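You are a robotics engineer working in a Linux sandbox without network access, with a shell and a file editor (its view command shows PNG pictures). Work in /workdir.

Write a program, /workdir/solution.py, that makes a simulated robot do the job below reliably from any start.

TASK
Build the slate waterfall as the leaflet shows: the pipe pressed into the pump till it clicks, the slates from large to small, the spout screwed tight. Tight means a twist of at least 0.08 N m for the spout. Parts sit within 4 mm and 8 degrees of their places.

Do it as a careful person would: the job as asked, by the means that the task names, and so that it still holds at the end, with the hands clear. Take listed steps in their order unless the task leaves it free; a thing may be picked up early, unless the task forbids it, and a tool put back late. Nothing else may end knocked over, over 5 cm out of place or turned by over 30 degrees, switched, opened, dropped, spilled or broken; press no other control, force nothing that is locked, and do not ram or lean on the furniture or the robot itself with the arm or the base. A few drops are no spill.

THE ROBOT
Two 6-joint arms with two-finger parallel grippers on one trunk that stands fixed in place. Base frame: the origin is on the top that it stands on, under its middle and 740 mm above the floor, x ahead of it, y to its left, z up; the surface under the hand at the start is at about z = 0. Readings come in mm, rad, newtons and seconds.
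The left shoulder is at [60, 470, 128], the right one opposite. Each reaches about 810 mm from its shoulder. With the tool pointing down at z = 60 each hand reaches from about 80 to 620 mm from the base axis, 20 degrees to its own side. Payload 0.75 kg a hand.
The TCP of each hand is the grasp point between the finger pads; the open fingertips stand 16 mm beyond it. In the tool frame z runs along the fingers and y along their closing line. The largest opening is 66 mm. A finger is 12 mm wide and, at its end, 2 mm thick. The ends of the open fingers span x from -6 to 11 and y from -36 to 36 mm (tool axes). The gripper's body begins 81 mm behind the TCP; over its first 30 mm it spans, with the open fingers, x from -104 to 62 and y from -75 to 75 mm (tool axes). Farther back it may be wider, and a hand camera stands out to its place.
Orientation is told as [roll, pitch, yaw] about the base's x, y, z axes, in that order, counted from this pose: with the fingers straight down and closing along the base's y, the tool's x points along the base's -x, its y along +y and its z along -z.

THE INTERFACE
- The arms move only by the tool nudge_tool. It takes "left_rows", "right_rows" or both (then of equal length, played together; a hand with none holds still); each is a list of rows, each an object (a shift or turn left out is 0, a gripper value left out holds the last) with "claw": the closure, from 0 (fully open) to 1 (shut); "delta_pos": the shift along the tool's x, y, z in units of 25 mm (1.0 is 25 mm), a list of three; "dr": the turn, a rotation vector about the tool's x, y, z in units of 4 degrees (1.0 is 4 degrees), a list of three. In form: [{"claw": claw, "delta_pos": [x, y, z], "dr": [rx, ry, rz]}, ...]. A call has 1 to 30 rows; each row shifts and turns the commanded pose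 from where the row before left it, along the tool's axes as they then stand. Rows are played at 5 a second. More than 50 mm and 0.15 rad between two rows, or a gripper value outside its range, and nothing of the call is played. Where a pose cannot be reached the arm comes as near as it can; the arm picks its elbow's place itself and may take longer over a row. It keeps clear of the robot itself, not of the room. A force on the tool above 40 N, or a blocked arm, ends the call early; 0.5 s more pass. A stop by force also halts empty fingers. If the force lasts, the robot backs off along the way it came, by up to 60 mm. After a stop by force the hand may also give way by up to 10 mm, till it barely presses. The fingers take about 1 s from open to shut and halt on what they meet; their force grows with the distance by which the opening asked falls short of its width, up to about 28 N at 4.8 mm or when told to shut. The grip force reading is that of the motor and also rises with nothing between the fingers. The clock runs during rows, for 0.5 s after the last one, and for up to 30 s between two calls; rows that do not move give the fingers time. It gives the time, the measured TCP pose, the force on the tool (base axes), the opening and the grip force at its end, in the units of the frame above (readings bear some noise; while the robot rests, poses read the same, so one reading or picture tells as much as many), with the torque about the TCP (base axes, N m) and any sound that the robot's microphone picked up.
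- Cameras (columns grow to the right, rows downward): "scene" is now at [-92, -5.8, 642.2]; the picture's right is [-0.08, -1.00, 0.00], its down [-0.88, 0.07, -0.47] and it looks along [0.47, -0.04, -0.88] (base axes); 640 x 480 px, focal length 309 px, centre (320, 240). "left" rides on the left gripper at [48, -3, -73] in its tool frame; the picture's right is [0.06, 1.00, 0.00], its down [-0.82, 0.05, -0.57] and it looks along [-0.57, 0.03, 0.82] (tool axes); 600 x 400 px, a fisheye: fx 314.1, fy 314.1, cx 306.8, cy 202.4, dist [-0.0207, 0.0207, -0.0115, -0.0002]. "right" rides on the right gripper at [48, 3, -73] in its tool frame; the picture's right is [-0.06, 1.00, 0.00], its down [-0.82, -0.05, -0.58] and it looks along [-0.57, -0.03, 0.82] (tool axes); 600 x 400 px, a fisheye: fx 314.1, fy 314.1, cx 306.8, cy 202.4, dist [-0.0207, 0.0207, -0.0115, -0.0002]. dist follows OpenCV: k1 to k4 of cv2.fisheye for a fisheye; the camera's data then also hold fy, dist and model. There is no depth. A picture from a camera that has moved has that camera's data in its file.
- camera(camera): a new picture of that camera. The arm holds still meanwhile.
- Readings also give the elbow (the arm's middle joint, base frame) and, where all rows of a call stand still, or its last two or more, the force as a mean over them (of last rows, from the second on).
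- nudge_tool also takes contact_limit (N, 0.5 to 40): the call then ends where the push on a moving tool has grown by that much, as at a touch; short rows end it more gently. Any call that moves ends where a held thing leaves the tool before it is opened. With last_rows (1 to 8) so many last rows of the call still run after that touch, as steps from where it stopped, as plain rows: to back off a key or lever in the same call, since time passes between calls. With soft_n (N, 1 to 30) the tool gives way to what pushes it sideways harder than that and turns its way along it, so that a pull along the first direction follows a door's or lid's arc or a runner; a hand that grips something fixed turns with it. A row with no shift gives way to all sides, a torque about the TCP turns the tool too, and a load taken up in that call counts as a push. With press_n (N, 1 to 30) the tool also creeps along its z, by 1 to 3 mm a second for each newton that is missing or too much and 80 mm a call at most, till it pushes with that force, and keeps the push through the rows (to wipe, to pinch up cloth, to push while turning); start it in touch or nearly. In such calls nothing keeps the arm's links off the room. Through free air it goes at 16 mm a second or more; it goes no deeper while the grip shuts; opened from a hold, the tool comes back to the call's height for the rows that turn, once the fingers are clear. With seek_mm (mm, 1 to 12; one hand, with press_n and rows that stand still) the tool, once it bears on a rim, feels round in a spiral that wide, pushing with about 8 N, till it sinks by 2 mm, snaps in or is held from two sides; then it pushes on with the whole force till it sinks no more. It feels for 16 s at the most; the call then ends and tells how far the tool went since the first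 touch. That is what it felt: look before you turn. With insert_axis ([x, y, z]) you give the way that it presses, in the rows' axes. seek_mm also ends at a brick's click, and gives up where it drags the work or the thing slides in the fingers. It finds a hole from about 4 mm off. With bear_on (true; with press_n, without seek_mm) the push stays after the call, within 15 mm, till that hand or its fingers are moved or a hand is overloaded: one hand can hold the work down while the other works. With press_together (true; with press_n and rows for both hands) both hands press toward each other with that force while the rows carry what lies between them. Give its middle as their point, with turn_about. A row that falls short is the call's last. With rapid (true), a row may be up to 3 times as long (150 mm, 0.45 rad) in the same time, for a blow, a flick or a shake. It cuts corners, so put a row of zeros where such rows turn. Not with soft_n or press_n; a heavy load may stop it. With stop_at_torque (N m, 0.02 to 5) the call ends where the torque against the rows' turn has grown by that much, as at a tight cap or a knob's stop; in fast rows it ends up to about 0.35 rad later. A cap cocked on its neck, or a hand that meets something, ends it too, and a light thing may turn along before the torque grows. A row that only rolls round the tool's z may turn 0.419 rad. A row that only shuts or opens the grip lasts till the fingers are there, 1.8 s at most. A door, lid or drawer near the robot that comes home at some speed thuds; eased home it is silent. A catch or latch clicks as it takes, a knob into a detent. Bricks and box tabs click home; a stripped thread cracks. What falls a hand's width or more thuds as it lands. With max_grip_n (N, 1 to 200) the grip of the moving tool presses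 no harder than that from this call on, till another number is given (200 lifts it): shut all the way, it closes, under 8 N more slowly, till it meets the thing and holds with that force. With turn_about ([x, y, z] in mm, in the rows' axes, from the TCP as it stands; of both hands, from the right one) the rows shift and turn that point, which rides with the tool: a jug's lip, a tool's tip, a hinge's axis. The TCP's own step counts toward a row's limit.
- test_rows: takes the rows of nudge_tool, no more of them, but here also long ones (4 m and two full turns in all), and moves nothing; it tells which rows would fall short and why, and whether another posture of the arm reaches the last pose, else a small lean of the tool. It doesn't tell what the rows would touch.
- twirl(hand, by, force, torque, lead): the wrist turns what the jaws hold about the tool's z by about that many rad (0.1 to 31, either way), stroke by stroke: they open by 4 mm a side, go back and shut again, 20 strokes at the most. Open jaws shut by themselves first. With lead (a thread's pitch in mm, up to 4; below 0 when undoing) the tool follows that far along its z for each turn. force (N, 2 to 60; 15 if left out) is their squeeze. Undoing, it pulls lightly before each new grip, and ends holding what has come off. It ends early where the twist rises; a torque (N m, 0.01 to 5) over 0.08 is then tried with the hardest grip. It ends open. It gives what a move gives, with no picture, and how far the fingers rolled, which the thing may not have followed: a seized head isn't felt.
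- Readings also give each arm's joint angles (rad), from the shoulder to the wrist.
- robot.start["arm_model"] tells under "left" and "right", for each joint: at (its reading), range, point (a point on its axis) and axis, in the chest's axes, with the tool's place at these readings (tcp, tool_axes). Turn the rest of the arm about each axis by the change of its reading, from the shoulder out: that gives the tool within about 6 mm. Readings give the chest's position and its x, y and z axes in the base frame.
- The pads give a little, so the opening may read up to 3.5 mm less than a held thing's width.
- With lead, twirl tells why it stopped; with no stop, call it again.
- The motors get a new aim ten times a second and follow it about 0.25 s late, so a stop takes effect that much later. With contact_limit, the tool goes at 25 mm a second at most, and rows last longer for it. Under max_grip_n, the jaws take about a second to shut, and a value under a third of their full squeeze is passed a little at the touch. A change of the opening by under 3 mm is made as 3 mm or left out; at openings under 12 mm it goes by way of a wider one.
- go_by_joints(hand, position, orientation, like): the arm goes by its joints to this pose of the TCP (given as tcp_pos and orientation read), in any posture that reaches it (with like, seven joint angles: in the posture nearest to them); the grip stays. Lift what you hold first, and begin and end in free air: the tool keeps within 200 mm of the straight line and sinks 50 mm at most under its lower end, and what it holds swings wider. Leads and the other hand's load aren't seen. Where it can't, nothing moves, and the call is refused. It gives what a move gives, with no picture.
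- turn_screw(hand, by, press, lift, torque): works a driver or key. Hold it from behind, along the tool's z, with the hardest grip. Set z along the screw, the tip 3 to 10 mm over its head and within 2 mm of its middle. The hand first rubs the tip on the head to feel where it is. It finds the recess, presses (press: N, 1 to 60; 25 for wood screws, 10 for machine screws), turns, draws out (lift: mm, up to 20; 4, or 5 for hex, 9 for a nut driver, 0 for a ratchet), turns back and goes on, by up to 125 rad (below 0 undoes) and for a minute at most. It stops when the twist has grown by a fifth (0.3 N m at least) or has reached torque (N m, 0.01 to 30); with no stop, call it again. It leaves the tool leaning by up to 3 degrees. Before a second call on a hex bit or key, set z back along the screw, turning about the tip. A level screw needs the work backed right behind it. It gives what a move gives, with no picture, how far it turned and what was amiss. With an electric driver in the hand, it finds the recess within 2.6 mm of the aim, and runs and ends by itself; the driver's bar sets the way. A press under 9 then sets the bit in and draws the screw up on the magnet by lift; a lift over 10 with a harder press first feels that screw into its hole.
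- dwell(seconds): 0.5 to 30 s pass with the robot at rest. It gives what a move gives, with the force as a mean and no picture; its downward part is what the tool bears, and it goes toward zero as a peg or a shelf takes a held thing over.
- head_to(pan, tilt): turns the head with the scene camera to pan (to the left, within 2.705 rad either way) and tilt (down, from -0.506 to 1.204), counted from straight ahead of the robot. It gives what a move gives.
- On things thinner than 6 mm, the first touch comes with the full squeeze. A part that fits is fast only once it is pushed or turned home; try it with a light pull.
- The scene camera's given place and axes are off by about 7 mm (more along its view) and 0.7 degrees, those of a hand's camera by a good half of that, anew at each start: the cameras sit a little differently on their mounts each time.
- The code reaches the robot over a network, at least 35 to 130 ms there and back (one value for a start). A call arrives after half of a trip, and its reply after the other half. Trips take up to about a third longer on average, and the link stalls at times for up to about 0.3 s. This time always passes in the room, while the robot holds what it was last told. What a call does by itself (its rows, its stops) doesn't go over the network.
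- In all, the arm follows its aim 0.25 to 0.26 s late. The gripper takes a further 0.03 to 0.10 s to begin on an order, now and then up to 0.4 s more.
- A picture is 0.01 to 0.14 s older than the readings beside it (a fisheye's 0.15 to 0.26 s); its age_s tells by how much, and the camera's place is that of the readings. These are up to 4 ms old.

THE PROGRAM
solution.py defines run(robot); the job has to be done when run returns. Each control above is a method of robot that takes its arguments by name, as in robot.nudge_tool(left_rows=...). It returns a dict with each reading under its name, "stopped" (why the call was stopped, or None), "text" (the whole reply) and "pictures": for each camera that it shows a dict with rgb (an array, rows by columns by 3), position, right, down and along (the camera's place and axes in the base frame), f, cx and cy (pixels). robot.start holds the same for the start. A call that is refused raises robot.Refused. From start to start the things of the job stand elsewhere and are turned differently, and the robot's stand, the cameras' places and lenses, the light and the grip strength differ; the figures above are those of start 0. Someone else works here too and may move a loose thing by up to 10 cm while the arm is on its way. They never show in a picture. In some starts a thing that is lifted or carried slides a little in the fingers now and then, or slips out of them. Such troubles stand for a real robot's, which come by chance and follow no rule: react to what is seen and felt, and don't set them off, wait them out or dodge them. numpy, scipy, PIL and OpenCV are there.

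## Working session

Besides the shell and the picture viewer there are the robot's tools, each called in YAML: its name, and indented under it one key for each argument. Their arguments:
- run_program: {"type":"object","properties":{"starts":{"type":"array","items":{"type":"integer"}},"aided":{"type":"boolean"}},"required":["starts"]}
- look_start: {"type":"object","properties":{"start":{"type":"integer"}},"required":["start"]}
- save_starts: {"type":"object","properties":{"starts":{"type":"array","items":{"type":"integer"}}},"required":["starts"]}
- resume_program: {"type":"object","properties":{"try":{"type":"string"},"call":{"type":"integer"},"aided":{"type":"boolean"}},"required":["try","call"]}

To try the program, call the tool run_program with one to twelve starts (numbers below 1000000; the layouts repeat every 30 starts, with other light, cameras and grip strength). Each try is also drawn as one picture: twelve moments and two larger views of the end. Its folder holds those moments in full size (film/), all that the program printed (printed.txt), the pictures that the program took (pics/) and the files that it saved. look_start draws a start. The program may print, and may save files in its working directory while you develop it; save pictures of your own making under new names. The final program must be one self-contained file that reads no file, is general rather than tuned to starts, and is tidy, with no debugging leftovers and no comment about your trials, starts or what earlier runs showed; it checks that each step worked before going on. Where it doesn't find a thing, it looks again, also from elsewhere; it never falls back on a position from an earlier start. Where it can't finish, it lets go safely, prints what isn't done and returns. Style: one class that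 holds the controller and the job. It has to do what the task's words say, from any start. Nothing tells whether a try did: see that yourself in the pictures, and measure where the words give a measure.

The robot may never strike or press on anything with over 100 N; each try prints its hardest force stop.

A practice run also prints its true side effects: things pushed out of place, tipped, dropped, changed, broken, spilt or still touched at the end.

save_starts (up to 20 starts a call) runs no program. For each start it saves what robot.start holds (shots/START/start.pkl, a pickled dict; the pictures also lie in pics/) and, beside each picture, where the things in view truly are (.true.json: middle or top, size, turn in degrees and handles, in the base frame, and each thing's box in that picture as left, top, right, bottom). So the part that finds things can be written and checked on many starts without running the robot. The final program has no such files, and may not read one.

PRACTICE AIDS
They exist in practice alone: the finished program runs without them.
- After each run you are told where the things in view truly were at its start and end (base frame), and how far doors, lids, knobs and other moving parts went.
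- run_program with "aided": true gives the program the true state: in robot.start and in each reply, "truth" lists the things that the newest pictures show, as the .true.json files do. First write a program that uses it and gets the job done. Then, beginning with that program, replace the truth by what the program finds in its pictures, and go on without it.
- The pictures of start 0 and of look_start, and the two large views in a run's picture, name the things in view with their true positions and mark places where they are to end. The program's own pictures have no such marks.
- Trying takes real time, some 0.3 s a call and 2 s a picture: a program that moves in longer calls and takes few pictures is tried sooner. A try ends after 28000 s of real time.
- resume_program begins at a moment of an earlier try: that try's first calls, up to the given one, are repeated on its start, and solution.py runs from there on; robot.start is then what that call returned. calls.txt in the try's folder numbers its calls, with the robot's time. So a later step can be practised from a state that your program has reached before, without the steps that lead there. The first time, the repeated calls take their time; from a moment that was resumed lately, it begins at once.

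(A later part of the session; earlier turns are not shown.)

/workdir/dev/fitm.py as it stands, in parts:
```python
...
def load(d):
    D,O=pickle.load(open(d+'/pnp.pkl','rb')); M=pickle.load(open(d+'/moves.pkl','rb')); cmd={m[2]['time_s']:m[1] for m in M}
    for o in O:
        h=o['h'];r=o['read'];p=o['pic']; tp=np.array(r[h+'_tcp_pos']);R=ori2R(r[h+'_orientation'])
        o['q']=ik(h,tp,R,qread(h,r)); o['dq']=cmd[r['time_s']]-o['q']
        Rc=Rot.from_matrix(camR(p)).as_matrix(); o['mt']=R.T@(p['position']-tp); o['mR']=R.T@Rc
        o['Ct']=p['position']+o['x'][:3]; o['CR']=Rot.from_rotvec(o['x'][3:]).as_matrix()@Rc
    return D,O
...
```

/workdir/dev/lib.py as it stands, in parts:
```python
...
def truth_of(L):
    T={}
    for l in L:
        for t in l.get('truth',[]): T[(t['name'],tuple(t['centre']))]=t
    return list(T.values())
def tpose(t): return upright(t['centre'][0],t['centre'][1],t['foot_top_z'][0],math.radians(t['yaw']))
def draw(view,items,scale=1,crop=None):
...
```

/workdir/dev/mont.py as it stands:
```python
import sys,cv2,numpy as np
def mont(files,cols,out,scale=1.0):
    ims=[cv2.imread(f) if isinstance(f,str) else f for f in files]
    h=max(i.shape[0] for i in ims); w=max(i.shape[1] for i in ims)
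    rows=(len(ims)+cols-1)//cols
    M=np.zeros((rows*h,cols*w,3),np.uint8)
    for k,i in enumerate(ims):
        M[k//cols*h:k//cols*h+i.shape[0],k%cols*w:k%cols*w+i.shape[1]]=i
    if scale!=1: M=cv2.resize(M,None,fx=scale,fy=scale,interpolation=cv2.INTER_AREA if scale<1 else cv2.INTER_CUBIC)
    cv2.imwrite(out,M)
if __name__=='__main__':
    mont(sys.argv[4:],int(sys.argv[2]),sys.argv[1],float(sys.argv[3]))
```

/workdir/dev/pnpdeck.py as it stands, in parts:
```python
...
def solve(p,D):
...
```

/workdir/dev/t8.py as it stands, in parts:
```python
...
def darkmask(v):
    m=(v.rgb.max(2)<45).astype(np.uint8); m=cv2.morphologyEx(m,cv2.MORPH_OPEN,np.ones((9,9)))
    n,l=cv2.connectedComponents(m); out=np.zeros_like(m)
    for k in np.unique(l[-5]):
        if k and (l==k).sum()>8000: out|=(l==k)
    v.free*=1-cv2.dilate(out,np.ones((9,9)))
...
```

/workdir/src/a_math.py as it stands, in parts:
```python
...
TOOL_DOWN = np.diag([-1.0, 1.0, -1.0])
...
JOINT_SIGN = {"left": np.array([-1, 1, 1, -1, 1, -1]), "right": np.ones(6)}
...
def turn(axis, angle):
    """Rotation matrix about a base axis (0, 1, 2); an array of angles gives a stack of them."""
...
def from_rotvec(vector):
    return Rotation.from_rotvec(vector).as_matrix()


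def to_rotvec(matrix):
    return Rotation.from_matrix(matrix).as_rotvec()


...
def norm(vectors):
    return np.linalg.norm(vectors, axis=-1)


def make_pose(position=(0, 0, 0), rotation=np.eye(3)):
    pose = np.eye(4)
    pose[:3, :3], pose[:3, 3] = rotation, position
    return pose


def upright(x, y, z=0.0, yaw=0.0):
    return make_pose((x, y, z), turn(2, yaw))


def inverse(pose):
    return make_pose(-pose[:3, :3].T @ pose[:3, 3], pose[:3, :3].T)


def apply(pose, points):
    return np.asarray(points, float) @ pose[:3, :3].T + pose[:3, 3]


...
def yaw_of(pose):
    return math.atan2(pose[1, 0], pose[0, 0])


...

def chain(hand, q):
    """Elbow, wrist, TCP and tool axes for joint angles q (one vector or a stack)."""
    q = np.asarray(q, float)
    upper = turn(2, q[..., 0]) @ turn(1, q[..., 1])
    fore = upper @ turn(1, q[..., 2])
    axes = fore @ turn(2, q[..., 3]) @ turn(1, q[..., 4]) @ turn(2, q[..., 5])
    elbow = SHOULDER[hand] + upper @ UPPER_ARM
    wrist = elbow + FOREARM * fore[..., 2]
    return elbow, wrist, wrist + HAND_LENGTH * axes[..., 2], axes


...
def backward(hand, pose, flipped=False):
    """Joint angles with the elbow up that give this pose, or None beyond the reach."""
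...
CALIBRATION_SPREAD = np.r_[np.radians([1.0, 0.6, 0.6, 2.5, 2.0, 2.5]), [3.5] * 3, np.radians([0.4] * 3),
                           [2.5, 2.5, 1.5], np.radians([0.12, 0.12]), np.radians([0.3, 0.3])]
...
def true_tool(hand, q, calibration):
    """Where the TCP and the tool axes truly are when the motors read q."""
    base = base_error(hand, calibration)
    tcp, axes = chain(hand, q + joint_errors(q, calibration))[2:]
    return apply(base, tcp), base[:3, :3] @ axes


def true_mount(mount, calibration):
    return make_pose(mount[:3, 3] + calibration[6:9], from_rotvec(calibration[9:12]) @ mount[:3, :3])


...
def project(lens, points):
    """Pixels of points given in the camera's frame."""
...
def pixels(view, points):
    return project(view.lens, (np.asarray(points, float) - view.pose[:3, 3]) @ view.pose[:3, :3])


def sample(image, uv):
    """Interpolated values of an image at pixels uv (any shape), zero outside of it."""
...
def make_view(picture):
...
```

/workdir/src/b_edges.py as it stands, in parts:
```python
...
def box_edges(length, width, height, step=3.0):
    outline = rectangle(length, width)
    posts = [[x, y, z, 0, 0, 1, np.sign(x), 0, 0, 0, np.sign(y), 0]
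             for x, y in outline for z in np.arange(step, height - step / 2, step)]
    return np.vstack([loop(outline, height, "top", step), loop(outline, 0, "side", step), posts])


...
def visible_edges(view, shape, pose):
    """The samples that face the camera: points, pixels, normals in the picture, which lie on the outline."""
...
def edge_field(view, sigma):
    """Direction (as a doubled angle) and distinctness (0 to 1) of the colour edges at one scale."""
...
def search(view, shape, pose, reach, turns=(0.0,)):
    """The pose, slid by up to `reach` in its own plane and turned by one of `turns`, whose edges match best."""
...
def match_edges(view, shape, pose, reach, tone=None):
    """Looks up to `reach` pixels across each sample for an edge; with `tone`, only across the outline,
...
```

```bash
cd /workdir; cat src/b_edges.py; cat dev/lib.py; cat dev/t8.py; cat dev/kin.py
```

```text
# ---------------------------------------------------------------- fitting the edges of a part to pictures
# A shape is a table of edge samples: point, tangent, and the normals of the two faces that meet
# there. The sample shows where either face is turned to the camera. Round parts also list the
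# pieces of their profile (radius and height at both ends), whose flanks depend on the viewpoint.

def loop(outline, z, faces="top", step=3.0):
    """Samples along an outline that runs anticlockwise round solid matter (clockwise round a hole)."""
    ring = np.vstack([outline, outline[:1]])
    along = np.r_[0, np.cumsum(norm(np.diff(ring, axis=0)))]
    count = int(np.clip(along[-1] / step, 24, 150))
    at = (np.arange(count) + 0.5) / count * along[-1]

    def point(s):
        return np.c_[np.interp(s, along, ring[:, 0]), np.interp(s, along, ring[:, 1]), np.full(count, z)]

    tangents = point(at + 0.3) - point(at - 0.3)
    tangents /= norm(tangents)[:, None]
    outward = np.cross(tangents, UP)
    return np.c_[point(at), tangents, outward, np.tile(UP, (count, 1)) if faces == "top" else outward]


def circle(diameter, centre=(0, 0), count=48):
    angles = np.arange(count) * 2 * math.pi / count
    return centre + diameter / 2 * np.c_[np.cos(angles), np.sin(angles)]


def rectangle(length, width):
    return np.array([(1, -1), (1, 1), (-1, 1), (-1, -1)]) * (length / 2, width / 2)


def box_edges(length, width, height, step=3.0):
    outline = rectangle(length, width)
    posts = [[x, y, z, 0, 0, 1, np.sign(x), 0, 0, 0, np.sign(y), 0]
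             for x, y in outline for z in np.arange(step, height - step / 2, step)]
    return np.vstack([loop(outline, height, "top", step), loop(outline, 0, "side", step), posts])


def flanks(profile, eye):
    """Samples along the outline of a round part as it is seen from `eye` (in its own frame)."""
    rows = []
    heading, distance = math.atan2(eye[1], eye[0]), norm(eye[:2]) + 1e-6
    for r0, z0, r1, z1 in profile:
        slope = (r1 - r0) / (z1 - z0)
        cosine = (r0 + slope * (eye[2] - z0)) / distance
        for side in (-1, 1) if abs(cosine) < 0.9 else ():
            angle = heading + side * math.acos(cosine)
            outward = np.array([math.cos(angle), math.sin(angle), 0])
            for z in np.linspace(z0, z1, int(np.clip(abs(z1 - z0) / 2, 3, 30)) + 2)[1:-1]:
                point = outward * (r0 + slope * (z - z0)) + z * UP
                tangent = (outward * slope + UP) / math.hypot(slope, 1)
                rows.append(np.r_[point, tangent, outward, eye - point])
    return np.array(rows).reshape(-1, 12)


def visible_edges(view, shape, pose):
    """The samples that face the camera: points, pixels, normals in the picture, which lie on the outline."""
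    eye = apply(inverse(pose), view.pose[:3, 3])
    table = np.vstack([shape.edges, flanks(shape.profile, eye)])
    sight = eye - table[:, :3]
    sight /= norm(sight)[:, None]
    facing = np.c_[(sight * table[:, 6:9]).sum(1), (sight * table[:, 9:]).sum(1)]
    shown = facing.max(1) > 0.06
    table, outline = table[shown], ((facing.min(1) < 0.06) | (table[:, 11] == 0))[shown]
    uv = pixels(view, apply(pose, table[:, :3]))
    tangent = pixels(view, apply(pose, table[:, :3] + 0.2 * table[:, 3:6])) - uv
    normals = tangent[:, ::-1] * (1, -1) / (norm(tangent)[:, None] + 1e-9)
    outward = pixels(view, apply(pose, table[:, :3] + 0.2 * table[:, 6:9])) - uv
    normals *= np.where((outward * normals).sum(1) < 0, -1, 1)[:, None]
    return table[:, :3], uv, normals, outline


def edge_field(view, sigma):
    """Direction (as a doubled angle) and distinctness (0 to 1) of the colour edges at one scale."""
    if sigma not in view.fields:
        image = blur(view.tones * np.float32([1, 0.8, 0.8]), sigma)
        du, dv = (cv2.Sobel(image, cv2.CV_32F, *order) / 8 for order in ((1, 0), (0, 1)))
        uu, vv, uv = (du * du).sum(2), (dv * dv).sum(2), (du * dv).sum(2)
        field = np.dstack([uu - vv, 2 * uv]) / (uu + vv + (0.06 / (sigma + 0.7)) ** 2)[..., None]
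        view.fields[sigma] = field * view.free[..., None]
    return view.fields[sigma]


def search(view, shape, pose, reach, turns=(0.0,)):
    """The pose, slid by up to `reach` in its own plane and turned by one of `turns`, whose edges match best."""
    size = norm(pose[:3, 3] - view.pose[:3, 3]) / view.lens.fx
    for stride, sigma, span in ((2.5 * size, 1.6, reach), (0.8 * size, 0.5, 3.5 * size)):
        steps = np.arange(-math.ceil(span / stride), math.ceil(span / stride) + 1) * stride
        grid = np.stack(np.meshgrid(steps, steps), -1).reshape(-1, 2)
        grid = grid[norm(grid) <= span + stride / 2]
        best = (-2.0, pose)
        for angle in turns:
            turned = pose @ upright(0, 0, 0, angle)
            points, uv, normals, _ = visible_edges(view, shape, turned)
            slide = np.stack([pixels(view, apply(turned, points + axis)) - uv for axis in np.eye(3)[:2]])
            doubled = np.c_[normals[:, 0] ** 2 - normals[:, 1] ** 2, 2 * normals.prod(1)]
            scores = (sample(edge_field(view, sigma), uv + np.tensordot(grid, slide, 1)) * doubled).sum(2).mean(1)
            if scores.max() > best[0]:
                best = (scores.max(), turned @ upright(*grid[scores.argmax()]))
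        pose = best[1]
        turns = np.array([-0.5, 0, 0.5]) * (turns[1] - turns[0]) if len(turns) > 1 else turns
    return pose, best[0]


def match_edges(view, shape, pose, reach, tone=None):
    """Looks up to `reach` pixels across each sample for an edge; with `tone`, only across the outline,
    for a drop in that mix of tones."""
    points, uv, normals, outline = visible_edges(view, shape, pose)
    offsets = np.arange(-reach - 1.5, reach + 1.6, 0.5)
    lines = uv[:, None] + offsets[:, None] * normals[:, None]
    seen = sample(view.free, lines[:, np.abs(offsets) <= 3]).min(1) > 0.99
    seen &= outline if tone is not None else True
    along = normals[:, None, ::-1] * (1, -1)
    image = view.rgb if tone is None else view.tones
    colours = sum(sample(image, lines + side * along) for side in (-1, 0, 1)) / 3
    step = colours[:, 2:] - colours[:, :-2]
    if tone is None:
        strength = norm(step) / (colours.mean((1, 2))[:, None] + 25) / 1.7
    else:
        strength = -step @ tone
    strength = strength * (sample(view.free, lines[:, 1:-1]) > 0.99)
    before, middle, after = strength[:, :-2], strength[:, 1:-1], strength[:, 2:]
    peaks = np.where((middle > before) & (middle >= after), np.maximum(middle, 0), 0)
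    best = (np.sqrt(peaks) * np.exp(-0.7 * (offsets[2:-2] / reach) ** 2)).argmax(1)
    rows = np.arange(len(best))
    before, middle, after = before[rows, best], middle[rows, best], after[rows, best]
    offset = offsets[2:-2][best] + np.clip(0.25 * (after - before) / (2 * middle - before - after + 1e-9), -0.5, 0.5)
    weight = np.clip((peaks[rows, best] - 0.015) / 0.06, 0, 1)
    return Record(view=view, points=points[seen], uv=(uv + offset[:, None] * normals)[seen], normals=normals[seen],
                  weight=weight[seen], offset=offset[seen], total=max(len(points), 1))


def fit(views, shape, pose, spread, reaches=(4, 3, 2), tone=None, prior=None):
    """Moves a pose till the shape's edges lie on those in the views. `spread` tells how far it is expected
    to shift along, and to turn about, the shape's axes at its middle; zero fixes that freedom."""
    prior = pose if prior is None else prior
    centre = upright(0, 0, shape.middle)
    free = np.flatnonzero(spread)
    spread = np.asarray(spread, float)[free]

    def moved(change):
        full = np.zeros(6)
        full[free] = change * spread
        return prior @ centre @ make_pose(full[:3], from_rotvec(full[3:])) @ inverse(centre)

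    def misfit(change):
        there = moved(change)
        return np.concatenate([((pixels(m.view, apply(there, m.points)) - m.uv) * m.normals).sum(1) for m in matches])

    start = inverse(prior @ centre) @ pose @ centre
    change = np.r_[start[:3, 3], to_rotvec(start[:3, :3])][free] / spread
    for reach in reaches:
        matches = [match_edges(view, shape, moved(change), reach, tone) for view in views]
        strength = np.concatenate([m.weight for m in matches])
        errors = misfit(change)
        slopes = np.stack([(misfit(change + 1e-3 * axis) - errors) * 1e3 for axis in np.eye(len(free))], 1)
        step = np.zeros(len(free))
        for width in np.linspace(reach, max(0.3 * reach, 0.6), 4):
            weights = strength / (1 + ((errors + slopes @ step) / width) ** 2) ** 2 / max(1.0, width) ** 2
            normal = slopes.T @ (slopes * weights[:, None]) + np.eye(len(free))
            step = -np.linalg.solve(normal, slopes.T @ (weights * errors) + change)
        change = change + step
    errors = misfit(change)
    agree = np.minimum(strength * 2, 1) * (np.abs(errors) < 1.0)
    for match, part in zip(matches, np.split(agree, np.cumsum([len(m.weight) for m in matches])[:-1])):
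        match.agree = part
    doubt = np.zeros(6)
    doubt[free] = np.sqrt(np.diag(np.linalg.inv(normal))) * spread
    return Record(pose=moved(change), support=agree.sum() / (len(agree) + 3), doubt=doubt, matches=matches,
                  seen=len(agree) / sum(m.total for m in matches))


import glob,pickle,sys
sys.path.insert(0,'/workdir/dev')
from mont import mont
for _f in sorted(glob.glob('/workdir/src/[a-z]_*.py')): exec(compile(open(_f).read(),_f,'exec'))
np.set_printoptions(precision=2,suppress=True,linewidth=170)
def truth_of(L):
    T={}
    for l in L:
        for t in l.get('truth',[]): T[(t['name'],tuple(t['centre']))]=t
    return list(T.values())
def tpose(t): return upright(t['centre'][0],t['centre'][1],t['foot_top_z'][0],math.radians(t['yaw']))
def draw(view,items,scale=1,crop=None):
    im=cv2.resize(np.uint8(np.clip(view.rgb[:,:,::-1]*(0.6+0.4*view.free[...,None]),0,255)),None,fx=scale,fy=scale,interpolation=cv2.INTER_CUBIC)
    for shape,pose,col in items:
        for u,v in visible_edges(view,shape,pose)[1]:
            if abs(u)<2000 and abs(v)<2000: cv2.circle(im,(int(((u+.5)*scale-.5)*16),int(((v+.5)*scale-.5)*16)),10,col,-1,cv2.LINE_AA,4)
    if crop is not None:
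        c,r=crop; im=cv2.getRectSubPix(im,(int(2*r*scale),int(2*r*scale)),(float(c[0]*scale),float(c[1]*scale)))
    return np.ascontiguousarray(im[::-1,::-1]) if view.lens.dist is not None else im
from lib import *
def darkmask(v):
    m=(v.rgb.max(2)<45).astype(np.uint8); m=cv2.morphologyEx(m,cv2.MORPH_OPEN,np.ones((9,9)))
    n,l=cv2.connectedComponents(m); out=np.zeros_like(m)
    for k in np.unique(l[-5]):
        if k and (l==k).sum()>8000: out|=(l==k)
    v.free*=1-cv2.dilate(out,np.ones((9,9)))
B=Record(edges=box_edges(220,160,56,5),profile=[],middle=56)
if __name__=='__main__':
  ims=[];R=[]
  for s in (31,33,36,37,38,41,45,49,53,58):
    L=pickle.load(open(f'runs/011_start{s}/log.pkl','rb')); T=[t for t in truth_of(L) if t['name']=='waterfall basin'][0]; o=[]
    for i in (3,4,5,6,7,15,16,17,18,19):
        v=make_view(list(L[i]['pictures'].values())[0]); darkmask(v)
        p,sc=search(v,B,tpose(T),45,np.radians(np.arange(-6,7,2)))
        f=fit([v],B,p,[30,30,8,.05,.05,.1],(14,10,8,5,3),tone=np.array([0,-1,0.3]))
        f=fit([v],B,f.pose,[30,30,8,.05,.05,.1],(3,2,2))
        o.append('%.2f/%.2f'%(f.support,f.seen))
        if f.support>0.7: R.append((s,i,f.pose))
        if i in(5,16): ims.append(draw(v,[(B,f.pose,(0,0,255))]))
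    print(s,*o)
  mont(ims[:9],3,'view/a.png'); pickle.dump(R,open('dev/basinfits.pkl','wb'))
import numpy as np, pickle, math, cv2
from scipy.spatial.transform import Rotation as Rot
R0=np.diag([-1.,1,-1])
def ori2R(o): return Rot.from_euler('xyz',o).as_matrix()@R0
def R2ori(R): return Rot.from_matrix(R@R0).as_euler('xyz')
def Rz(a): c,s=math.cos(a),math.sin(a); return np.array([[c,-s,0],[s,c,0],[0,0,1.]])
def Ry(a): c,s=math.cos(a),math.sin(a); return np.array([[c,0,s],[0,1.,0],[-s,0,c]])
def Rx(a): c,s=math.cos(a),math.sin(a); return np.array([[1.,0,0],[0,c,-s],[0,s,c]])
def wrap(a): return (a+np.pi)%(2*np.pi)-np.pi
SH={'left':np.array([60.,470,128]),'right':np.array([60.,-470,128])}
SG={'left':np.array([-1.,1,1,-1,1,-1]),'right':np.ones(6)}
LO=np.array([-3.054,-1.815,0.035,-3.054,-1.8326,-3.054]);HI=np.array([3.054,1.2217,3.1067,3.054,2.199,3.054])
def fk(h,q,full=False):
    R1=Rz(q[0]);R2=R1@Ry(q[1]);e=SH[h]+R2@[59.5,0,300];R3=R2@Ry(q[2]);w=e+R3@[0,0,300]
    R4=R3@Rz(q[3]);R5=R4@Ry(q[4]);R=R5@Rz(q[5]);p=w+R[:,2]*199.8
    if full:
        A=np.array([R1[:,2],R1[:,1],R2[:,1],R3[:,2],R4[:,1],R[:,2]]);P=np.array([SH[h],SH[h],e,w,w,w])
        return p,R,np.r_[np.cross(A,p-P).T,A.T]
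    return p,R
def ik(h,p,R,near=None):
    w=np.array(p)-R[:,2]*199.8-SH[h]; r=math.hypot(w[0],w[1]); d=math.hypot(r,w[2]); L1=math.hypot(59.5,300)
    if d>L1+300-0.5 or d<30: return None
    b=math.atan2(r,w[2]); a1=b-math.acos((L1*L1+d*d-9e4)/(2*L1*d)); a2=b+math.acos((9e4+d*d-L1*L1)/(600*d))
    q0=math.atan2(w[1],w[0]); q1=a1-math.atan2(59.5,300); q2=a2-q1
    M=(Rz(q0)@Ry(a2)).T@R
    q4=math.acos(np.clip(M[2,2],-1,1)); q3=math.atan2(M[1,2],M[0,2]); q5=math.atan2(M[2,1],-M[2,0])
    S=[np.array([q0,q1,q2,q3,q4,q5]),np.array([q0,q1,q2,wrap(q3+np.pi),-q4,wrap(q5+np.pi)])]
    if near is None: return S[0]
    return min(S,key=lambda q:abs(q[3]-near[3])+abs(q[4]-near[4]))
def okq(q,m=0.03): return q is not None and np.all(q>LO+m) and np.all(q<HI-m)
def qread(h,r): return np.delete(np.array(r[h+'_joint angles']),2)*SG[h]
def camR(p): return np.array([p['right'],p['down'],p['along']]).T
def rays(p,uv):
    uv=np.atleast_2d(np.array(uv,float)); x=(uv[:,0]-p['cx'])/p['f']; y=(uv[:,1]-p['cy'])/p.get('fy',p['f'])
    if 'dist' in p:
        rd=np.hypot(x,y)+1e-12; t=rd.copy(); k=p['dist']
        for _ in range(6): t=rd/(1+k[0]*t**2+k[1]*t**4+k[2]*t**6+k[3]*t**8)
        return np.c_[x/rd*np.sin(t),y/rd*np.sin(t),np.cos(t)]
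    v=np.c_[x,y,np.ones(len(x))]; return v/np.linalg.norm(v,axis=1)[:,None]
def projc(p,X):
    X=np.atleast_2d(X)
    if 'dist' in p:
        r=np.hypot(X[:,0],X[:,1])+1e-12;t=np.arctan2(r,X[:,2]);k=p['dist'];s=t*(1+k[0]*t**2+k[1]*t**4+k[2]*t**6+k[3]*t**8)/r
    else: s=1/X[:,2]
    return np.c_[p['cx']+p['f']*s*X[:,0],p['cy']+p.get('fy',p['f'])*s*X[:,1]]
def proj(p,X): return projc(p,(np.atleast_2d(X)-p['position'])@camR(p))
def onz(p,uv,z):
    d=rays(p,uv)@camR(p).T; return p['position']+d*((z-p['position'][2])/d[:,2])[:,None]
class X:
    def __init__(s,robot):
        s.r=robot; s.last=robot.start; s.log=[]; s.moves=[]
        s.q={h:ik(h,*s.pose(h),qread(h,s.last)) for h in('left','right')}
    def pose(s,h): return np.array(s.last[h+'_tcp_pos'],float),ori2R(s.last[h+'_orientation'])
    def torows(s,h,Q,claw=None):
        out=[];p0,Ra=fk(h,s.q[h])
        for q in Q:
            p,R=fk(h,q)
            row={'delta_pos':(Ra.T@(p-p0)/25).tolist(),'dr':(Rot.from_matrix(Ra.T@R).as_rotvec()/math.radians(4)).tolist()}
            if claw is not None: row['claw']=claw
            out.append(row);p0,Ra=p,R
        s.q[h]=Q[-1]; return out
    def play(s,h,Q,claw=None,v=True,**kw):
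        rows=s.torows(h,Q,claw)
        for i in range(0,len(rows),30): s.last=s.r.nudge_tool(**{h+'_rows':rows[i:i+30]},**kw)
        p,R=fk(h,s.q[h]);pp,RR=s.pose(h); qm=ik(h,pp,RR,s.q[h])
        s.moves.append((h,s.q[h],{k:v for k,v in s.last.items() if k not in('text','truth')}))
        if v: print(h,'cmd',np.round(p,1),'err',np.round(pp-p,1),'dq',None if qm is None else np.round(1000*(qm-s.q[h]),1),'F',s.last[h+'_contact_force'],s.last['stopped'] or '','t',s.last['time_s'])
        return s.last
    def move(s,h,p,R,step=35,claw=None,joint=False,**kw):
        p=np.array(p,float); q1=ik(h,p,R,s.q[h]); q0=s.q[h]
        if not okq(q1): print('UNREACHABLE',h,p,q1); return None
        p0,Ra=fk(h,q0); rv=Rot.from_matrix(Ra.T@R).as_rotvec()
        if joint:
            n=1
            while True:
                Q=[q0+(q1-q0)*i/n for i in range(n+1)];F=[fk(h,q) for q in Q]
                if all(np.linalg.norm(a[0]-b[0])<step and Rot.from_matrix(a[1].T@b[1]).magnitude()<0.13 for a,b in zip(F,F[1:])): break
                n+=1
            Q=Q[1:]
        else:
            n=max(1,int(math.ceil(max(np.linalg.norm(p-p0)/step,np.linalg.norm(rv)/0.12))));Q=[];q=q0
            for i in range(1,n+1):
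                q=ik(h,p0+(p-p0)*i/n,Ra@Rot.from_rotvec(rv*i/n).as_matrix(),q)
                if not okq(q): print('PATH UNREACHABLE',h,p); return None
                Q.append(q)
        return s.play(h,Q,claw,**kw)
    def pic(s,c,tag=''):
        r=dict(s.r.camera(camera=c)); r['read']={k:v for k,v in s.last.items() if k not in('text','truth')}; r['tag']=tag; s.log.append(r); return r
    def save(s): pickle.dump(s.log,open('log.pkl','wb')); pickle.dump(s.moves,open('moves.pkl','wb'))
```

View /workdir/view/a.png

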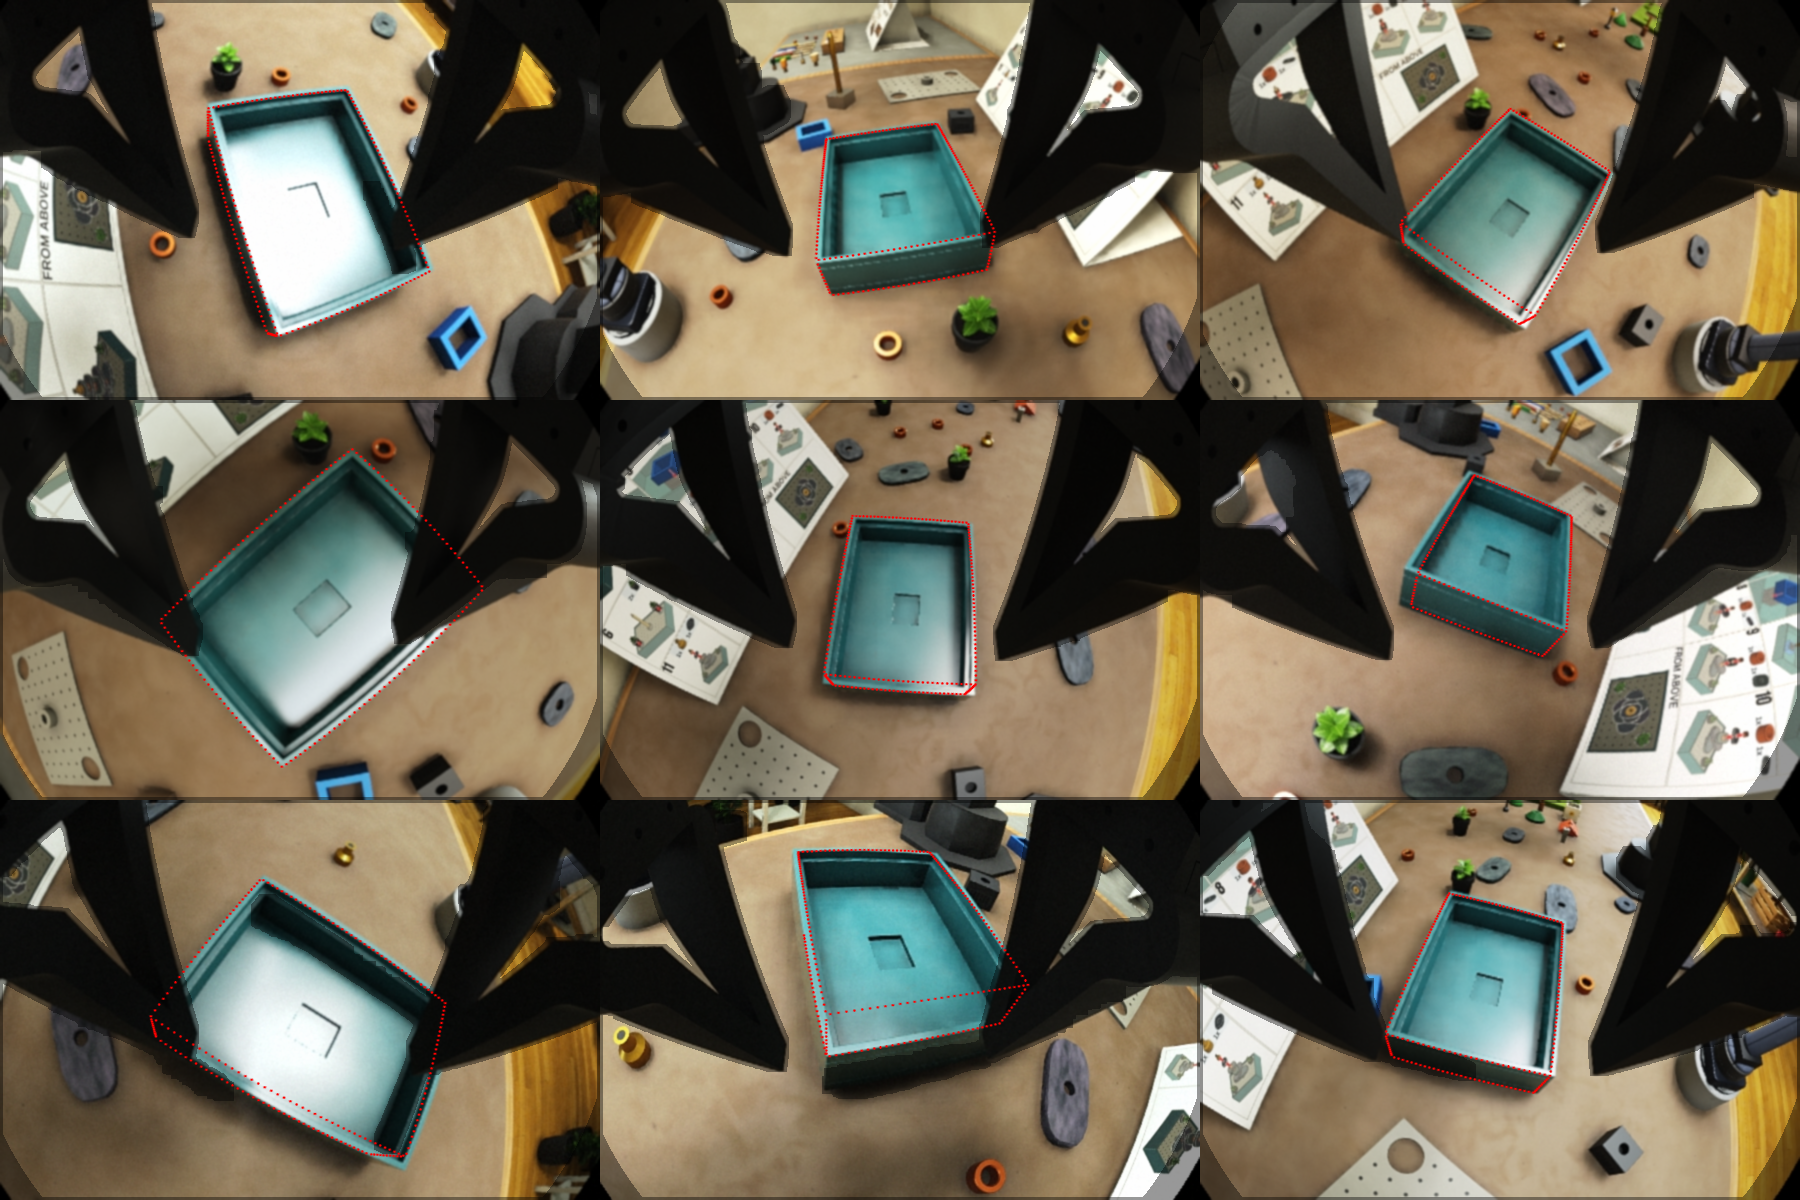

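View /workdir/start0/pics/000_scene.png

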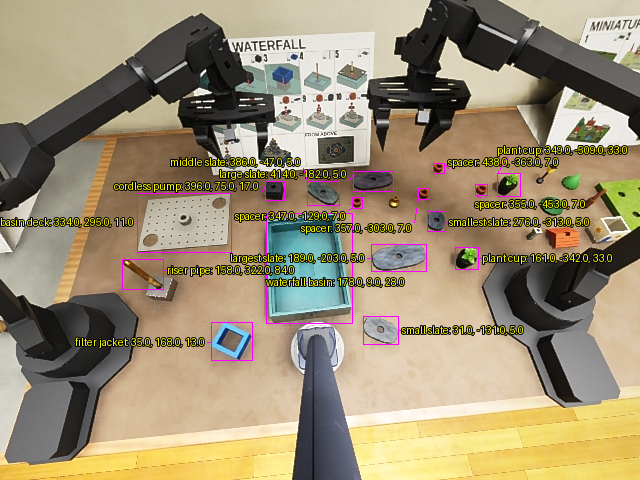

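```bash
cd /workdir; python3 - <<'E'
import re
s=open('src/b_edges.py').read()
a=s.index('def search('); b=s.index('def match_edges(')
new='''def search(view, shape, pose, reach, turns=(0.0,), swing=False):
    """The pose, slid by up to `reach` in its own plane and turned by one of `turns`, whose edges match best.
    With `swing` it is swung about the camera instead, as when the camera's aim is in doubt."""
    eye = make_pose(view.pose[:3, 3], facing(pose[:3, 3] - view.pose[:3, 3]))
    distance = norm(pose[:3, 3] - eye[:3, 3])

    def moved(x, y, angle):
        if swing:
            return eye @ make_pose(rotation=from_rotvec([x / distance, y / distance, angle])) @ inverse(eye) @ pose
        return pose @ upright(x, y, 0, angle)

    pixel = distance / view.lens.fx
    for stride, sigma, span in ((2.5 * pixel, 1.6, reach), (0.8 * pixel, 0.5, 4 * pixel)):
        steps = np.arange(-math.ceil(span / stride), math.ceil(span / stride) + 1) * stride
        grid = np.stack(np.meshgrid(steps, steps), -1).reshape(-1, 2)
        grid = grid[norm(grid) <= span + stride / 2]
        best = (-2.0, pose)
        for angle in turns:
            points, uv, normals, _ = visible_edges(view, shape, moved(0, 0, angle))
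            slide = np.stack([pixels(view, apply(moved(*axis, angle), points)) - uv for axis in np.eye(2)])
            doubled = np.c_[normals[:, 0] ** 2 - normals[:, 1] ** 2, 2 * normals.prod(1)]
            scores = (sample(edge_field(view, sigma), uv + np.tensordot(grid, slide, 1)) * doubled).sum(2).mean(1)
            if scores.max() > best[0]:
                best = (scores.max(), moved(*grid[scores.argmax()], angle))
        pose = best[1]
        turns = np.array([-0.5, 0, 0.5]) * (turns[1] - turns[0]) if len(turns) > 1 else (0.0,)
    return pose, best[0]


'''
s=s[:a]+new+s[b:]
s=s.replace("""    facing = np.c_[(sight * table[:, 6:9]).sum(1), (sight * table[:, 9:]).sum(1)]
    shown = facing.max(1) > 0.06
    table, outline = table[shown], ((facing.min(1) < 0.06) | (table[:, 11] == 0))[shown]""","""    toward = np.c_[(sight * table[:, 6:9]).sum(1), (sight * table[:, 9:]).sum(1)]
    shown = toward.max(1) > 0.06
    table, outline = table[shown], (toward.min(1) < 0.06)[shown] | (table[shown, 6:9] == table[shown, 9:]).all(1)""")
open('src/b_edges.py','w').write(s)
s=open('src/a_math.py').read()
s=s.replace('''def chain(hand, q):''','''def facing(direction):
    """Axes whose z points along `direction`."""
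    return turn(2, math.atan2(direction[1], direction[0])) @ turn(1, math.atan2(norm(direction[:2]), direction[2]))


def chain(hand, q):''')
open('src/a_math.py','w').write(s)
E
cat > src/e_adjust.py <<'E'
# ---------------------------------------------------------------- calibration from the hands' pictures
# A site is a place where a thing has stood still (x, y, z, yaw). A sighting holds the edges of the
# thing as one hand saw them there. Sites and both arms' calibrations are solved for together.

def make_site(pose, height_doubt=0.2):
    place = np.r_[pose[:3, 3], yaw_of(pose)]
    return Record(place=place, prior=place.copy(), spread=np.array([15, 15, height_doubt, 0.2]))


def make_sighting(match, site, worth=12):
    """`worth` is the number of independent half-pixel measurements that all of its edges count for."""
    good = np.flatnonzero(match.agree > 0)
    good = good[::len(good) // 60 + 1]
    view = match.view
    return Record(hand=view.hand, q=view.q, mount=view.mount, lens=view.lens, site=site, points=match.points[good],
                  uv=match.uv[good], normals=match.normals[good],
                  weight=match.agree[good] * worth / max(match.agree[good].sum(), worth) / 0.5 ** 2)


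def adjust(sightings, calibration):
    """Updates the calibration of one hand, and the sites that it saw, in place."""
    hand, lens, mount = sightings[0].hand, sightings[0].lens, sightings[0].mount
    sites = list({id(s.site): s.site for s in sightings}.values())
    counts = [len(s.uv) for s in sightings]
    row_view = np.repeat(np.arange(len(sightings)), counts)
    row_site = np.repeat([[id(site) for site in sites].index(id(s.site)) for s in sightings], counts)
    q = np.array([s.q for s in sightings])
    points, uv, normals, weight = (np.concatenate([getattr(s, key) for s in sightings])
                                   for key in ("points", "uv", "normals", "weight"))
    prior, spread = (np.array([getattr(site, key) for site in sites]) for key in ("prior", "spread"))
    size = len(CALIBRATION_SPREAD)

    def misfit(arm, places):
        tcp, axes = true_tool(hand, q, arm * CALIBRATION_SPREAD)
        place = prior + places * spread
        world = np.einsum("nij,nj->ni", turn(2, place[:, 3])[row_site], points) + place[row_site, :3]
        local = np.einsum("nji,nj->ni", axes[row_view], world - tcp[row_view])
        seen = project(lens, apply(inverse(true_mount(mount, arm * CALIBRATION_SPREAD)), local))
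        return ((seen - uv) * normals).sum(1)

    arm, places = calibration / CALIBRATION_SPREAD, (np.array([site.place for site in sites]) - prior) / spread
    for width in (20, 4, 1.5, 1.0):
        errors = misfit(arm, places)
        slopes = np.zeros((len(errors), size + places.size))
        for k, axis in enumerate(np.eye(size)):
            slopes[:, k] = (misfit(arm + 1e-3 * axis, places) - errors) * 1e3
        for k, axis in enumerate(np.eye(4)):
            slopes[np.arange(len(errors)), size + 4 * row_site + k] = (misfit(arm, places + 1e-3 * axis) - errors) * 1e3
        weights = weight / (1 + (errors / width) ** 2)
        normal = slopes.T @ (slopes * weights[:, None]) + np.eye(slopes.shape[1])
        step = -np.linalg.solve(normal, slopes.T @ (weights * errors) + np.r_[arm, places.ravel()])
        arm, places = arm + step[:size], places + step[size:].reshape(-1, 4)
    calibration[:] = arm * CALIBRATION_SPREAD
    for site, place in zip(sites, prior + places * spread):
        site.place = place
    errors = np.split(misfit(arm, places), np.cumsum(counts)[:-1])
    return [math.sqrt(np.mean(part ** 2)) for part in errors]


E
cat >> dev/lib.py <<'E'
def read_pose(r,h):
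    return make_pose(r[h+'_tcp_pos'],Rotation.from_euler('xyz',r[h+'_orientation']).as_matrix()@TOOL_DOWN)
def handview(l,mounts={}):
    h=list(l['pictures'])[0]; v=make_view(l['pictures'][h]); r=l['read']; P=read_pose(r,h)
    v.hand=h; v.mount=inverse(P)@v.pose; v.nominal=v.pose.copy()
    qj=np.delete(np.array(r[h+'_joint angles']),2)*JOINT_SIGN[h]
    c=[backward(h,P,f) for f in(False,True)]; v.q=min(c,key=lambda q:norm(q-qj)) if c[0] is not None else qj; v.qj=qj; v.width=r[h+'_grip_width']
    return v
def setcal(v,cal): v.pose=make_pose(*true_tool(v.hand,v.q,cal))@true_mount(v.mount,cal); return v
E
python3 - <<'E'
import sys; sys.path.insert(0,'/workdir/dev')
from lib import *
L=pickle.load(open('runs/011_start31/log.pkl','rb'))
for i in (3,4,5,6,7,8,15,16,17):
    v=handview(L[i]); print(v.hand,v.mount[:3,3],np.degrees(to_rotvec(v.mount[:3,:3])),1000*(v.q-v.qj))
print({k:v for k,v in L[3]['pictures']['left'].items() if k!='rgb'}); print(L[3]['read'])
E
```

```text
left [ 47.59  -2.63 -73.02] [-28.06 -26.3   83.6 ] [-0.67 -0.54  0.86 -1.17 -1.04 -0.34]
left [ 47.81  -3.1  -73.02] [-27.99 -26.35  83.57] [ 0.4   1.34 -2.13 -1.94  1.15 -0.61]
left [ 47.42  -2.84 -72.91] [-28.06 -26.34  83.58] [-0.03  1.65 -1.75 -1.11  1.82 -1.76]
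left [ 47.77  -2.7  -73.02] [-28.12 -26.29  83.57] [-0.7  -1.04 -0.59 -0.16 -1.86 -1.7 ]
left [ 47.71  -2.86 -72.73] [-27.98 -26.44  83.6 ] [-0.04  1.42 -1.18 -0.48  1.96 -1.73]
left [ 47.4   -3.09 -73.09] [-28.05 -26.39  83.54] [ 1.53  0.24 -1.01  1.46  0.13 -0.45]
right [ 48.26   2.72 -74.14] [-26.92 -28.69  90.1 ] [ 0.22  1.36 -0.87 -0.26  1.41  0.86]
right [ 47.99   3.1  -74.61] [-26.95 -28.58  90.1 ] [ 0.85  0.21  0.79  0.68 -0.65  1.55]
right [ 47.78   3.09 -73.93] [-26.88 -28.59  90.07] [-1.18  0.02 -0.29  0.75  0.39  1.29]
{'position': array([273.4, 329.7, 197.8]), 'right': array([ 0.77,  0.58, -0.27]), 'down': array([ 0.59, -0.47,  0.66]), 'along': array([ 0.26, -0.66, -0.7 ]), 'f': 314.1, 'cx': 306.8, 'cy': 202.4, 'fy': 314.1, 'dist': array([-0.02,  0.02, -0.01, -0.  ]), 'model': 'fisheye', 'age_s': 0.227}
{'stopped': None, 'time_s': 15.3, 'left_tcp_pos': [294.2, 273.0, 134.9], 'left_orientation': [-0.265, -0.156, -0.941], 'left_contact_force': [0.2, -0.5, 2.4], 'left_mean force': [0.23, -0.2, 1.64], 'left_moment': [0.0, 0.01, 0.07], 'left_grip_width': 66.0, 'left_grip_force': 0.0, 'left_joint angles': [0.501, -0.145, 0.0, 2.084, 0.328, 1.197, -0.581], 'left_elbow': [74.1, 462.0, 433.0], 'right_tcp_pos': [250.5, -490.0, 299.7], 'right_orientation': [-0.002, -0.007, 0.003], 'right_contact_force': [2.3, 0.5, 1.3], 'right_mean force': [1.25, 0.51, 1.1], 'right_moment': [-0.04, -0.02, -0.06], 'right_grip_width': 66.0, 'right_grip_force': 0.1, 'right_joint angles': [-0.103, -0.525, 0.0, 1.819, -0.002, 1.84, -0.108], 'right_elbow': [-37.9, -460.0, 417.9], "left joints allow a turn about the tool's z of": [2.443, -3.665], 'chest position': [-0.2, 0.1, 128.0], 'chest axes': [[1.0, 0.0, 0.0], [0.0, 1.0, 0.0], [0.0, 0.0, 1.0]], 'head pan, tilt': [0.499, 1.0], 'pictures':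 {}}
```

```bash
cd /workdir; cat > dev/t9.py <<'E'
from lib import *
from t8 import darkmask
import time
B=Record(edges=box_edges(220,160,56,5),profile=[],middle=56)
TEAL=np.array([0,-1,0.3])
out={}
for s in (31,33,36,37,38,41,45,49,53,58):
    L=pickle.load(open(f'runs/011_start{s}/log.pkl','rb')); T=[t for t in truth_of(L) if t['name']=='waterfall basin'][0]
    site=make_site(tpose(T)); site.spread[:2]=0.5; site.spread[3]=0.006; out[s]={}
    for h,idx in (('left',(3,4,5,6,7)),('right',(15,16,17,18,19))):
        cal=np.zeros(19); V=[handview(L[i]) for i in idx]; M=V[0].mount
        for v in V: darkmask(v); v.mount=M
        t0=time.time(); S={}
        for rnd in range(2):
            o=[]
            for k,v in enumerate(V):
                setcal(v,cal); P=upright(*site.place)
                if rnd==0:
                    p,sc=search(v,B,P,60 if not S else 30,np.radians(np.arange(-6,7,2)),True)
                    f=fit([v],B,p,[30,30,8,.05,.05,.1],(10,8,5,3),tone=TEAL)
                    f=fit([v],B,f.pose,[30,30,8,.05,.05,.1],(3,2,2))
                else: f=fit([v],B,P,[5,5,5,.02,.02,.02],(3,2,2))
                o.append('%.2f'%f.support)
                if f.support>0.7:
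                    S[k]=make_sighting(f.matches[0],site); e=adjust(list(S.values()),cal)
                else: S.pop(k,None)
            print(s,h,*o,'rms',np.round(e,2))
        print('    ',cal/CALIBRATION_SPREAD,round(time.time()-t0,1)); out[s][h]=(cal,M)
    out[s]['basin']=site.place
pickle.dump(out,open('dev/cal1.pkl','wb'))
E
python3 dev/t9.py
```

```text
31 left 0.89 0.97 0.90 0.96 0.98 rms [1.39 1.47 0.68 0.74 0.92]
31 left 0.91 0.97 0.90 0.96 0.98 rms [1.01 1.31 0.72 0.79 1.  ]
     [-0.58 -0.76  1.17  0.74  0.49 -1.18  1.39  0.17 -0.23 -0.01  1.94 -0.21  2.29 -1.23 -0.91  0.59 -0.01 -2.04  0.04] 0.6
31 right 0.95 0.81 0.83 0.97 0.74 rms [0.75 0.92 1.38 0.31 0.51]
31 right 0.80 0.82 0.97 0.97 0.86 rms [0.79 0.61 1.12 0.34 0.84]
     [ 0.01 -0.46 -0.01  0.19  0.    1.28  1.04 -0.19  0.26  0.47 -1.1   0.23  0.36 -0.24  0.34  0.48  0.18  0.18  0.08] 0.5
33 left 0.98 0.98 0.81 0.71 0.71 rms [0.7  0.75 0.75 0.4  5.9 ]
33 left 0.98 0.98 0.82 0.73 0.63 rms [0.74 0.73 0.7  0.39 5.86]
     [-0.85  1.16  0.46  0.56 -1.22 -0.83  2.78 -0.02 -2.69 -0.47 -0.05 -0.15  0.02  0.78  1.12  0.91 -0.52  0.02  0.37] 0.5
33 right 0.97 0.94 0.98 0.89 0.84 rms [0.13 0.14 0.24 3.72 0.35]
33 right 0.97 0.94 0.98 0.68 0.84 rms [0.09 0.15 0.22 0.25]
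     [ 0.02 -0.03  0.08 -0.07  0.21 -1.48  0.59  0.55  0.15 -0.05 -0.5  -0.29  0.43  0.34 -0.04  0.07  0.    0.16  0.12] 0.6
36 left 0.95 0.98 0.72 0.93 0.98 rms [0.23 1.12 3.08 1.26 0.63]
36 left 0.95 0.98 0.85 0.94 0.98 rms [0.21 0.71 0.83 1.41 0.51]
     [ 1.35 -0.93  1.6  -1.31 -0.92 -0.05  0.69  0.68 -1.7  -0.71  0.21 -0.08 -0.67 -0.25 -1.29  0.37  0.09 -1.41  0.73] 0.6
36 right 0.59 0.77 0.94 0.85 0.80 rms [0.48 1.19 1.04 0.9 ]
36 right 0.53 0.80 0.76 0.85 0.74 rms [0.69 0.55 1.43 0.47]
     [-0.14  0.39  0.54 -0.83  0.76  0.52  0.4   0.29  1.17 -0.45 -0.59  0.06  0.57  0.79 -0.11  0.04  0.58 -0.56  0.28] 0.7
37 left 0.97 0.83 0.78 0.97 0.55 rms [0.57 0.72 4.51 0.59]
37 left 0.97 0.96 0.84 0.97 0.82 rms [0.83 0.44 0.45 0.68 0.49]
     [-0.89  0.37  0.58  0.54 -1.13 -0.99  0.22  0.41 -1.52  0.5   0.78 -0.2  -0.38 -0.62 -1.41 -0.11  0.97 -1.02  0.25] 0.6
37 right 0.97 0.80 0.91 0.94 0.94 rms [3.67 5.11 0.85 0.92 0.84]
37 right 0.95 0.65 0.90 0.94 0.94 rms [0.38 0.48 0.37 0.59]
     [ 0.81  0.73 -1.73 -0.84  0.71  0.57 -0.36  0.93 -1.7   1.15 -0.39  0.    1.59 -0.57  1.36 -0.06 -0.33  1.57  0.17] 0.6
38 left 0.96 0.86 0.92 0.81 0.97 rms [0.44 0.98 0.72 0.5  0.37]
38 left 0.95 0.87 0.91 0.81 0.97 rms [0.43 0.98 0.8  0.48 0.38]
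     [ 0.47 -0.24 -0.84 -0.    1.47  2.03 -1.58  0.44  0.28  0.77 -0.38  0.29  0.24 -0.31 -0.54 -0.47  1.21  0.53 -0.42] 0.6
38 right 0.70 0.96 0.97 0.96 0.69 rms [1.52 0.38 0.17 0.29]
38 right 0.63 0.96 0.97 0.96 0.83 rms [0.25 0.18 0.26 0.29]
     [ 0.86 -0.27  0.11 -0.4  -0.84  0.03 -0.58  0.84  0.33 -0.97  0.06 -0.08 -0.78 -0.83  0.16  0.03  0.01  0.53  0.15] 0.5
41 left 0.97 0.73 0.93 0.80 0.82 rms [0.91 0.83 0.6  0.84 1.76]
41 left 0.97 0.73 0.93 0.80 0.95 rms [0.8  0.66 0.64 0.9  1.05]
     [-0.72 -0.71  2.08  0.5  -0.33  0.98 -2.91 -0.45  0.34 -0.78  0.66  0.22  0.09  1.15  0.36  0.31 -2.45 -1.03  0.68] 0.6
41 right 0.92 0.78 0.78 0.88 0.92 rms [0.77 0.71 0.56 0.77 0.94]
41 right 0.92 0.88 0.98 0.84 0.93 rms [0.55 0.89 0.34 1.25 0.57]
     [-0.02 -0.37  0.35 -0.23  0.54  0.47 -0.03  2.28  0.84 -0.21 -1.11 -0.14  0.73  1.46 -0.43  0.07 -0.25  0.65  0.16] 0.6
45 left 0.55 0.98 0.92 0.69 0.97 rms [1.13 0.58 0.91]
45 left 0.27 0.82 0.92 0.49 0.97 rms [0.95 0.44 0.75]
     [-0.54 -0.45 -0.6   1.18 -0.1   0.61  0.01  0.06 -1.22  0.46 -0.65  0.09 -0.56  0.32  0.59 -0.5   0.39 -0.1  -0.27] 0.5
45 right 0.91 0.91 0.95 0.75 0.93 rms [0.43 0.36 0.55 1.02 0.35]
45 right 0.92 0.92 0.89 0.93 0.92 rms [0.35 0.26 0.23 0.39 0.32]
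     [-2.44 -1.02  0.54  2.96  0.05  0.21  1.5   0.35 -0.69 -0.49  0.04  0.01 -0.13 -1.62  0.25  0.24 -0.11 -0.06  0.22] 0.5
49 left 0.66 0.90 0.91 0.76 0.82 rms [1.39 0.96 0.75 1.06]
49 left 0.79 0.84 0.91 0.74 0.89 rms [0.44 0.69 0.76 0.45 0.99]
     [-0.59  0.42 -2.2   1.27  0.83 -0.64  1.06  0.24 -0.08  1.41 -0.64 -0.13 -0.14 -0.37 -0.28 -0.62  0.74  1.45 -1.03] 0.6
49 right 0.75 0.80 0.76 0.74 0.70 rms [1.24 1.16 3.05 3.31]
49 right 0.89 0.78 0.80 0.79 0.70 rms [0.65 0.47 0.67 0.47]
     [-0.92  0.7  -1.85  0.76  0.49  1.17  2.77 -1.07 -1.85 -2.27  0.35  0.31 -1.59  0.26  0.53  0.39  0.72  0.9  -0.3 ] 0.5
53 left 0.65 0.97 0.97 0.83 0.66 rms [0.31 0.31 0.35]
53 left 0.75 0.97 0.97 0.83 0.74 rms [0.49 0.55 0.46 0.84 0.79]
     [-0.29  0.3  -0.96 -0.98  0.13 -0.65 -0.06  0.26 -0.57  0.24 -1.36 -0.13 -0.51  0.57 -0.33  0.84 -1.17 -1.89 -0.56] 0.7
53 right 0.66 0.80 0.77 0.83 0.95 rms [0.69 2.33 0.58 0.47]
53 right 0.92 0.92 0.95 0.83 0.95 rms [0.45 0.45 0.46 0.46 0.56]
     [ 1.21  0.69 -0.45 -0.82 -0.72 -0.89 -0.43  1.12 -2.71  0.33 -0.85 -0.25  0.36  0.16  0.33 -0.28 -0.46  1.67 -0.09] 0.6
58 left 0.97 0.57 0.97 0.87 0.93 rms [0.32 0.59 0.64 1.24]
58 left 0.97 0.94 0.97 0.87 0.93 rms [0.31 0.49 0.8  1.15 0.66]
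     [ 0.99 -1.24  0.78 -0.39  0.94  0.58  0.27  0.24  2.13 -0.37 -2.19  0.07  1.52 -1.67  0.95 -1.31  0.28  0.41  0.28] 0.5
58 right 0.98 0.96 0.91 0.80 0.96 rms [0.35 0.48 0.54 1.52 0.36]
58 right 0.98 0.96 0.97 0.88 0.96 rms [0.4  0.54 0.76 1.22 0.46]
     [ 0.74 -0.66 -0.61 -0.52  0.22  0.01  1.35  0.57  0.    0.31 -1.86 -0.05  0.48 -0.56  0.68  0.11 -0.3   2.23  0.07] 0.6
```

```bash
cd /workdir; cat > dev/t10.py <<'E'
from lib import *
from t8 import darkmask
B=Record(edges=box_edges(220,160,56,5),profile=[],middle=56)
C=pickle.load(open('dev/cal1.pkl','rb'))
ims=[]
for s,i in ((31,3),(31,4),(36,6),(58,18)):
    L=pickle.load(open(f'runs/011_start{s}/log.pkl','rb')); v=handview(L[i]); cal,v.mount=C[s][v.hand]; setcal(v,cal); darkmask(v)
    P=upright(*C[s]['basin']); f=fit([v],B,P,[5,5,5,.02,.02,.02],(3,2,2)); print(f.support,(inverse(P)@f.pose)[:3,3],np.degrees(to_rotvec((inverse(P)@f.pose)[:3,:3])))
    v.rgb=255*(v.rgb/255).clip(0,1)**0.6
    ims.append(draw(v,[(B,P,(0,0,255)),(B,f.pose,(0,255,255))],3,(pixels(v,P[:3,3]+30*UP),150)))
mont(ims,2,'view/a.png')
E
python3 dev/t10.py
```

```text
0.9056604 [-0.02  0.01  0.23] [-0.2  -0.1   1.38]
0.96850395 [ 0.47  0.38 -4.35] [ 0.02 -1.09  0.7 ]
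0.9391304 [ 0.57 -0.77 -1.72] [-1.51 -0.51 -0.17]
0.8805235 [ 1.43 -3.22 -3.83] [ 0.02  0.55 -0.26]
```

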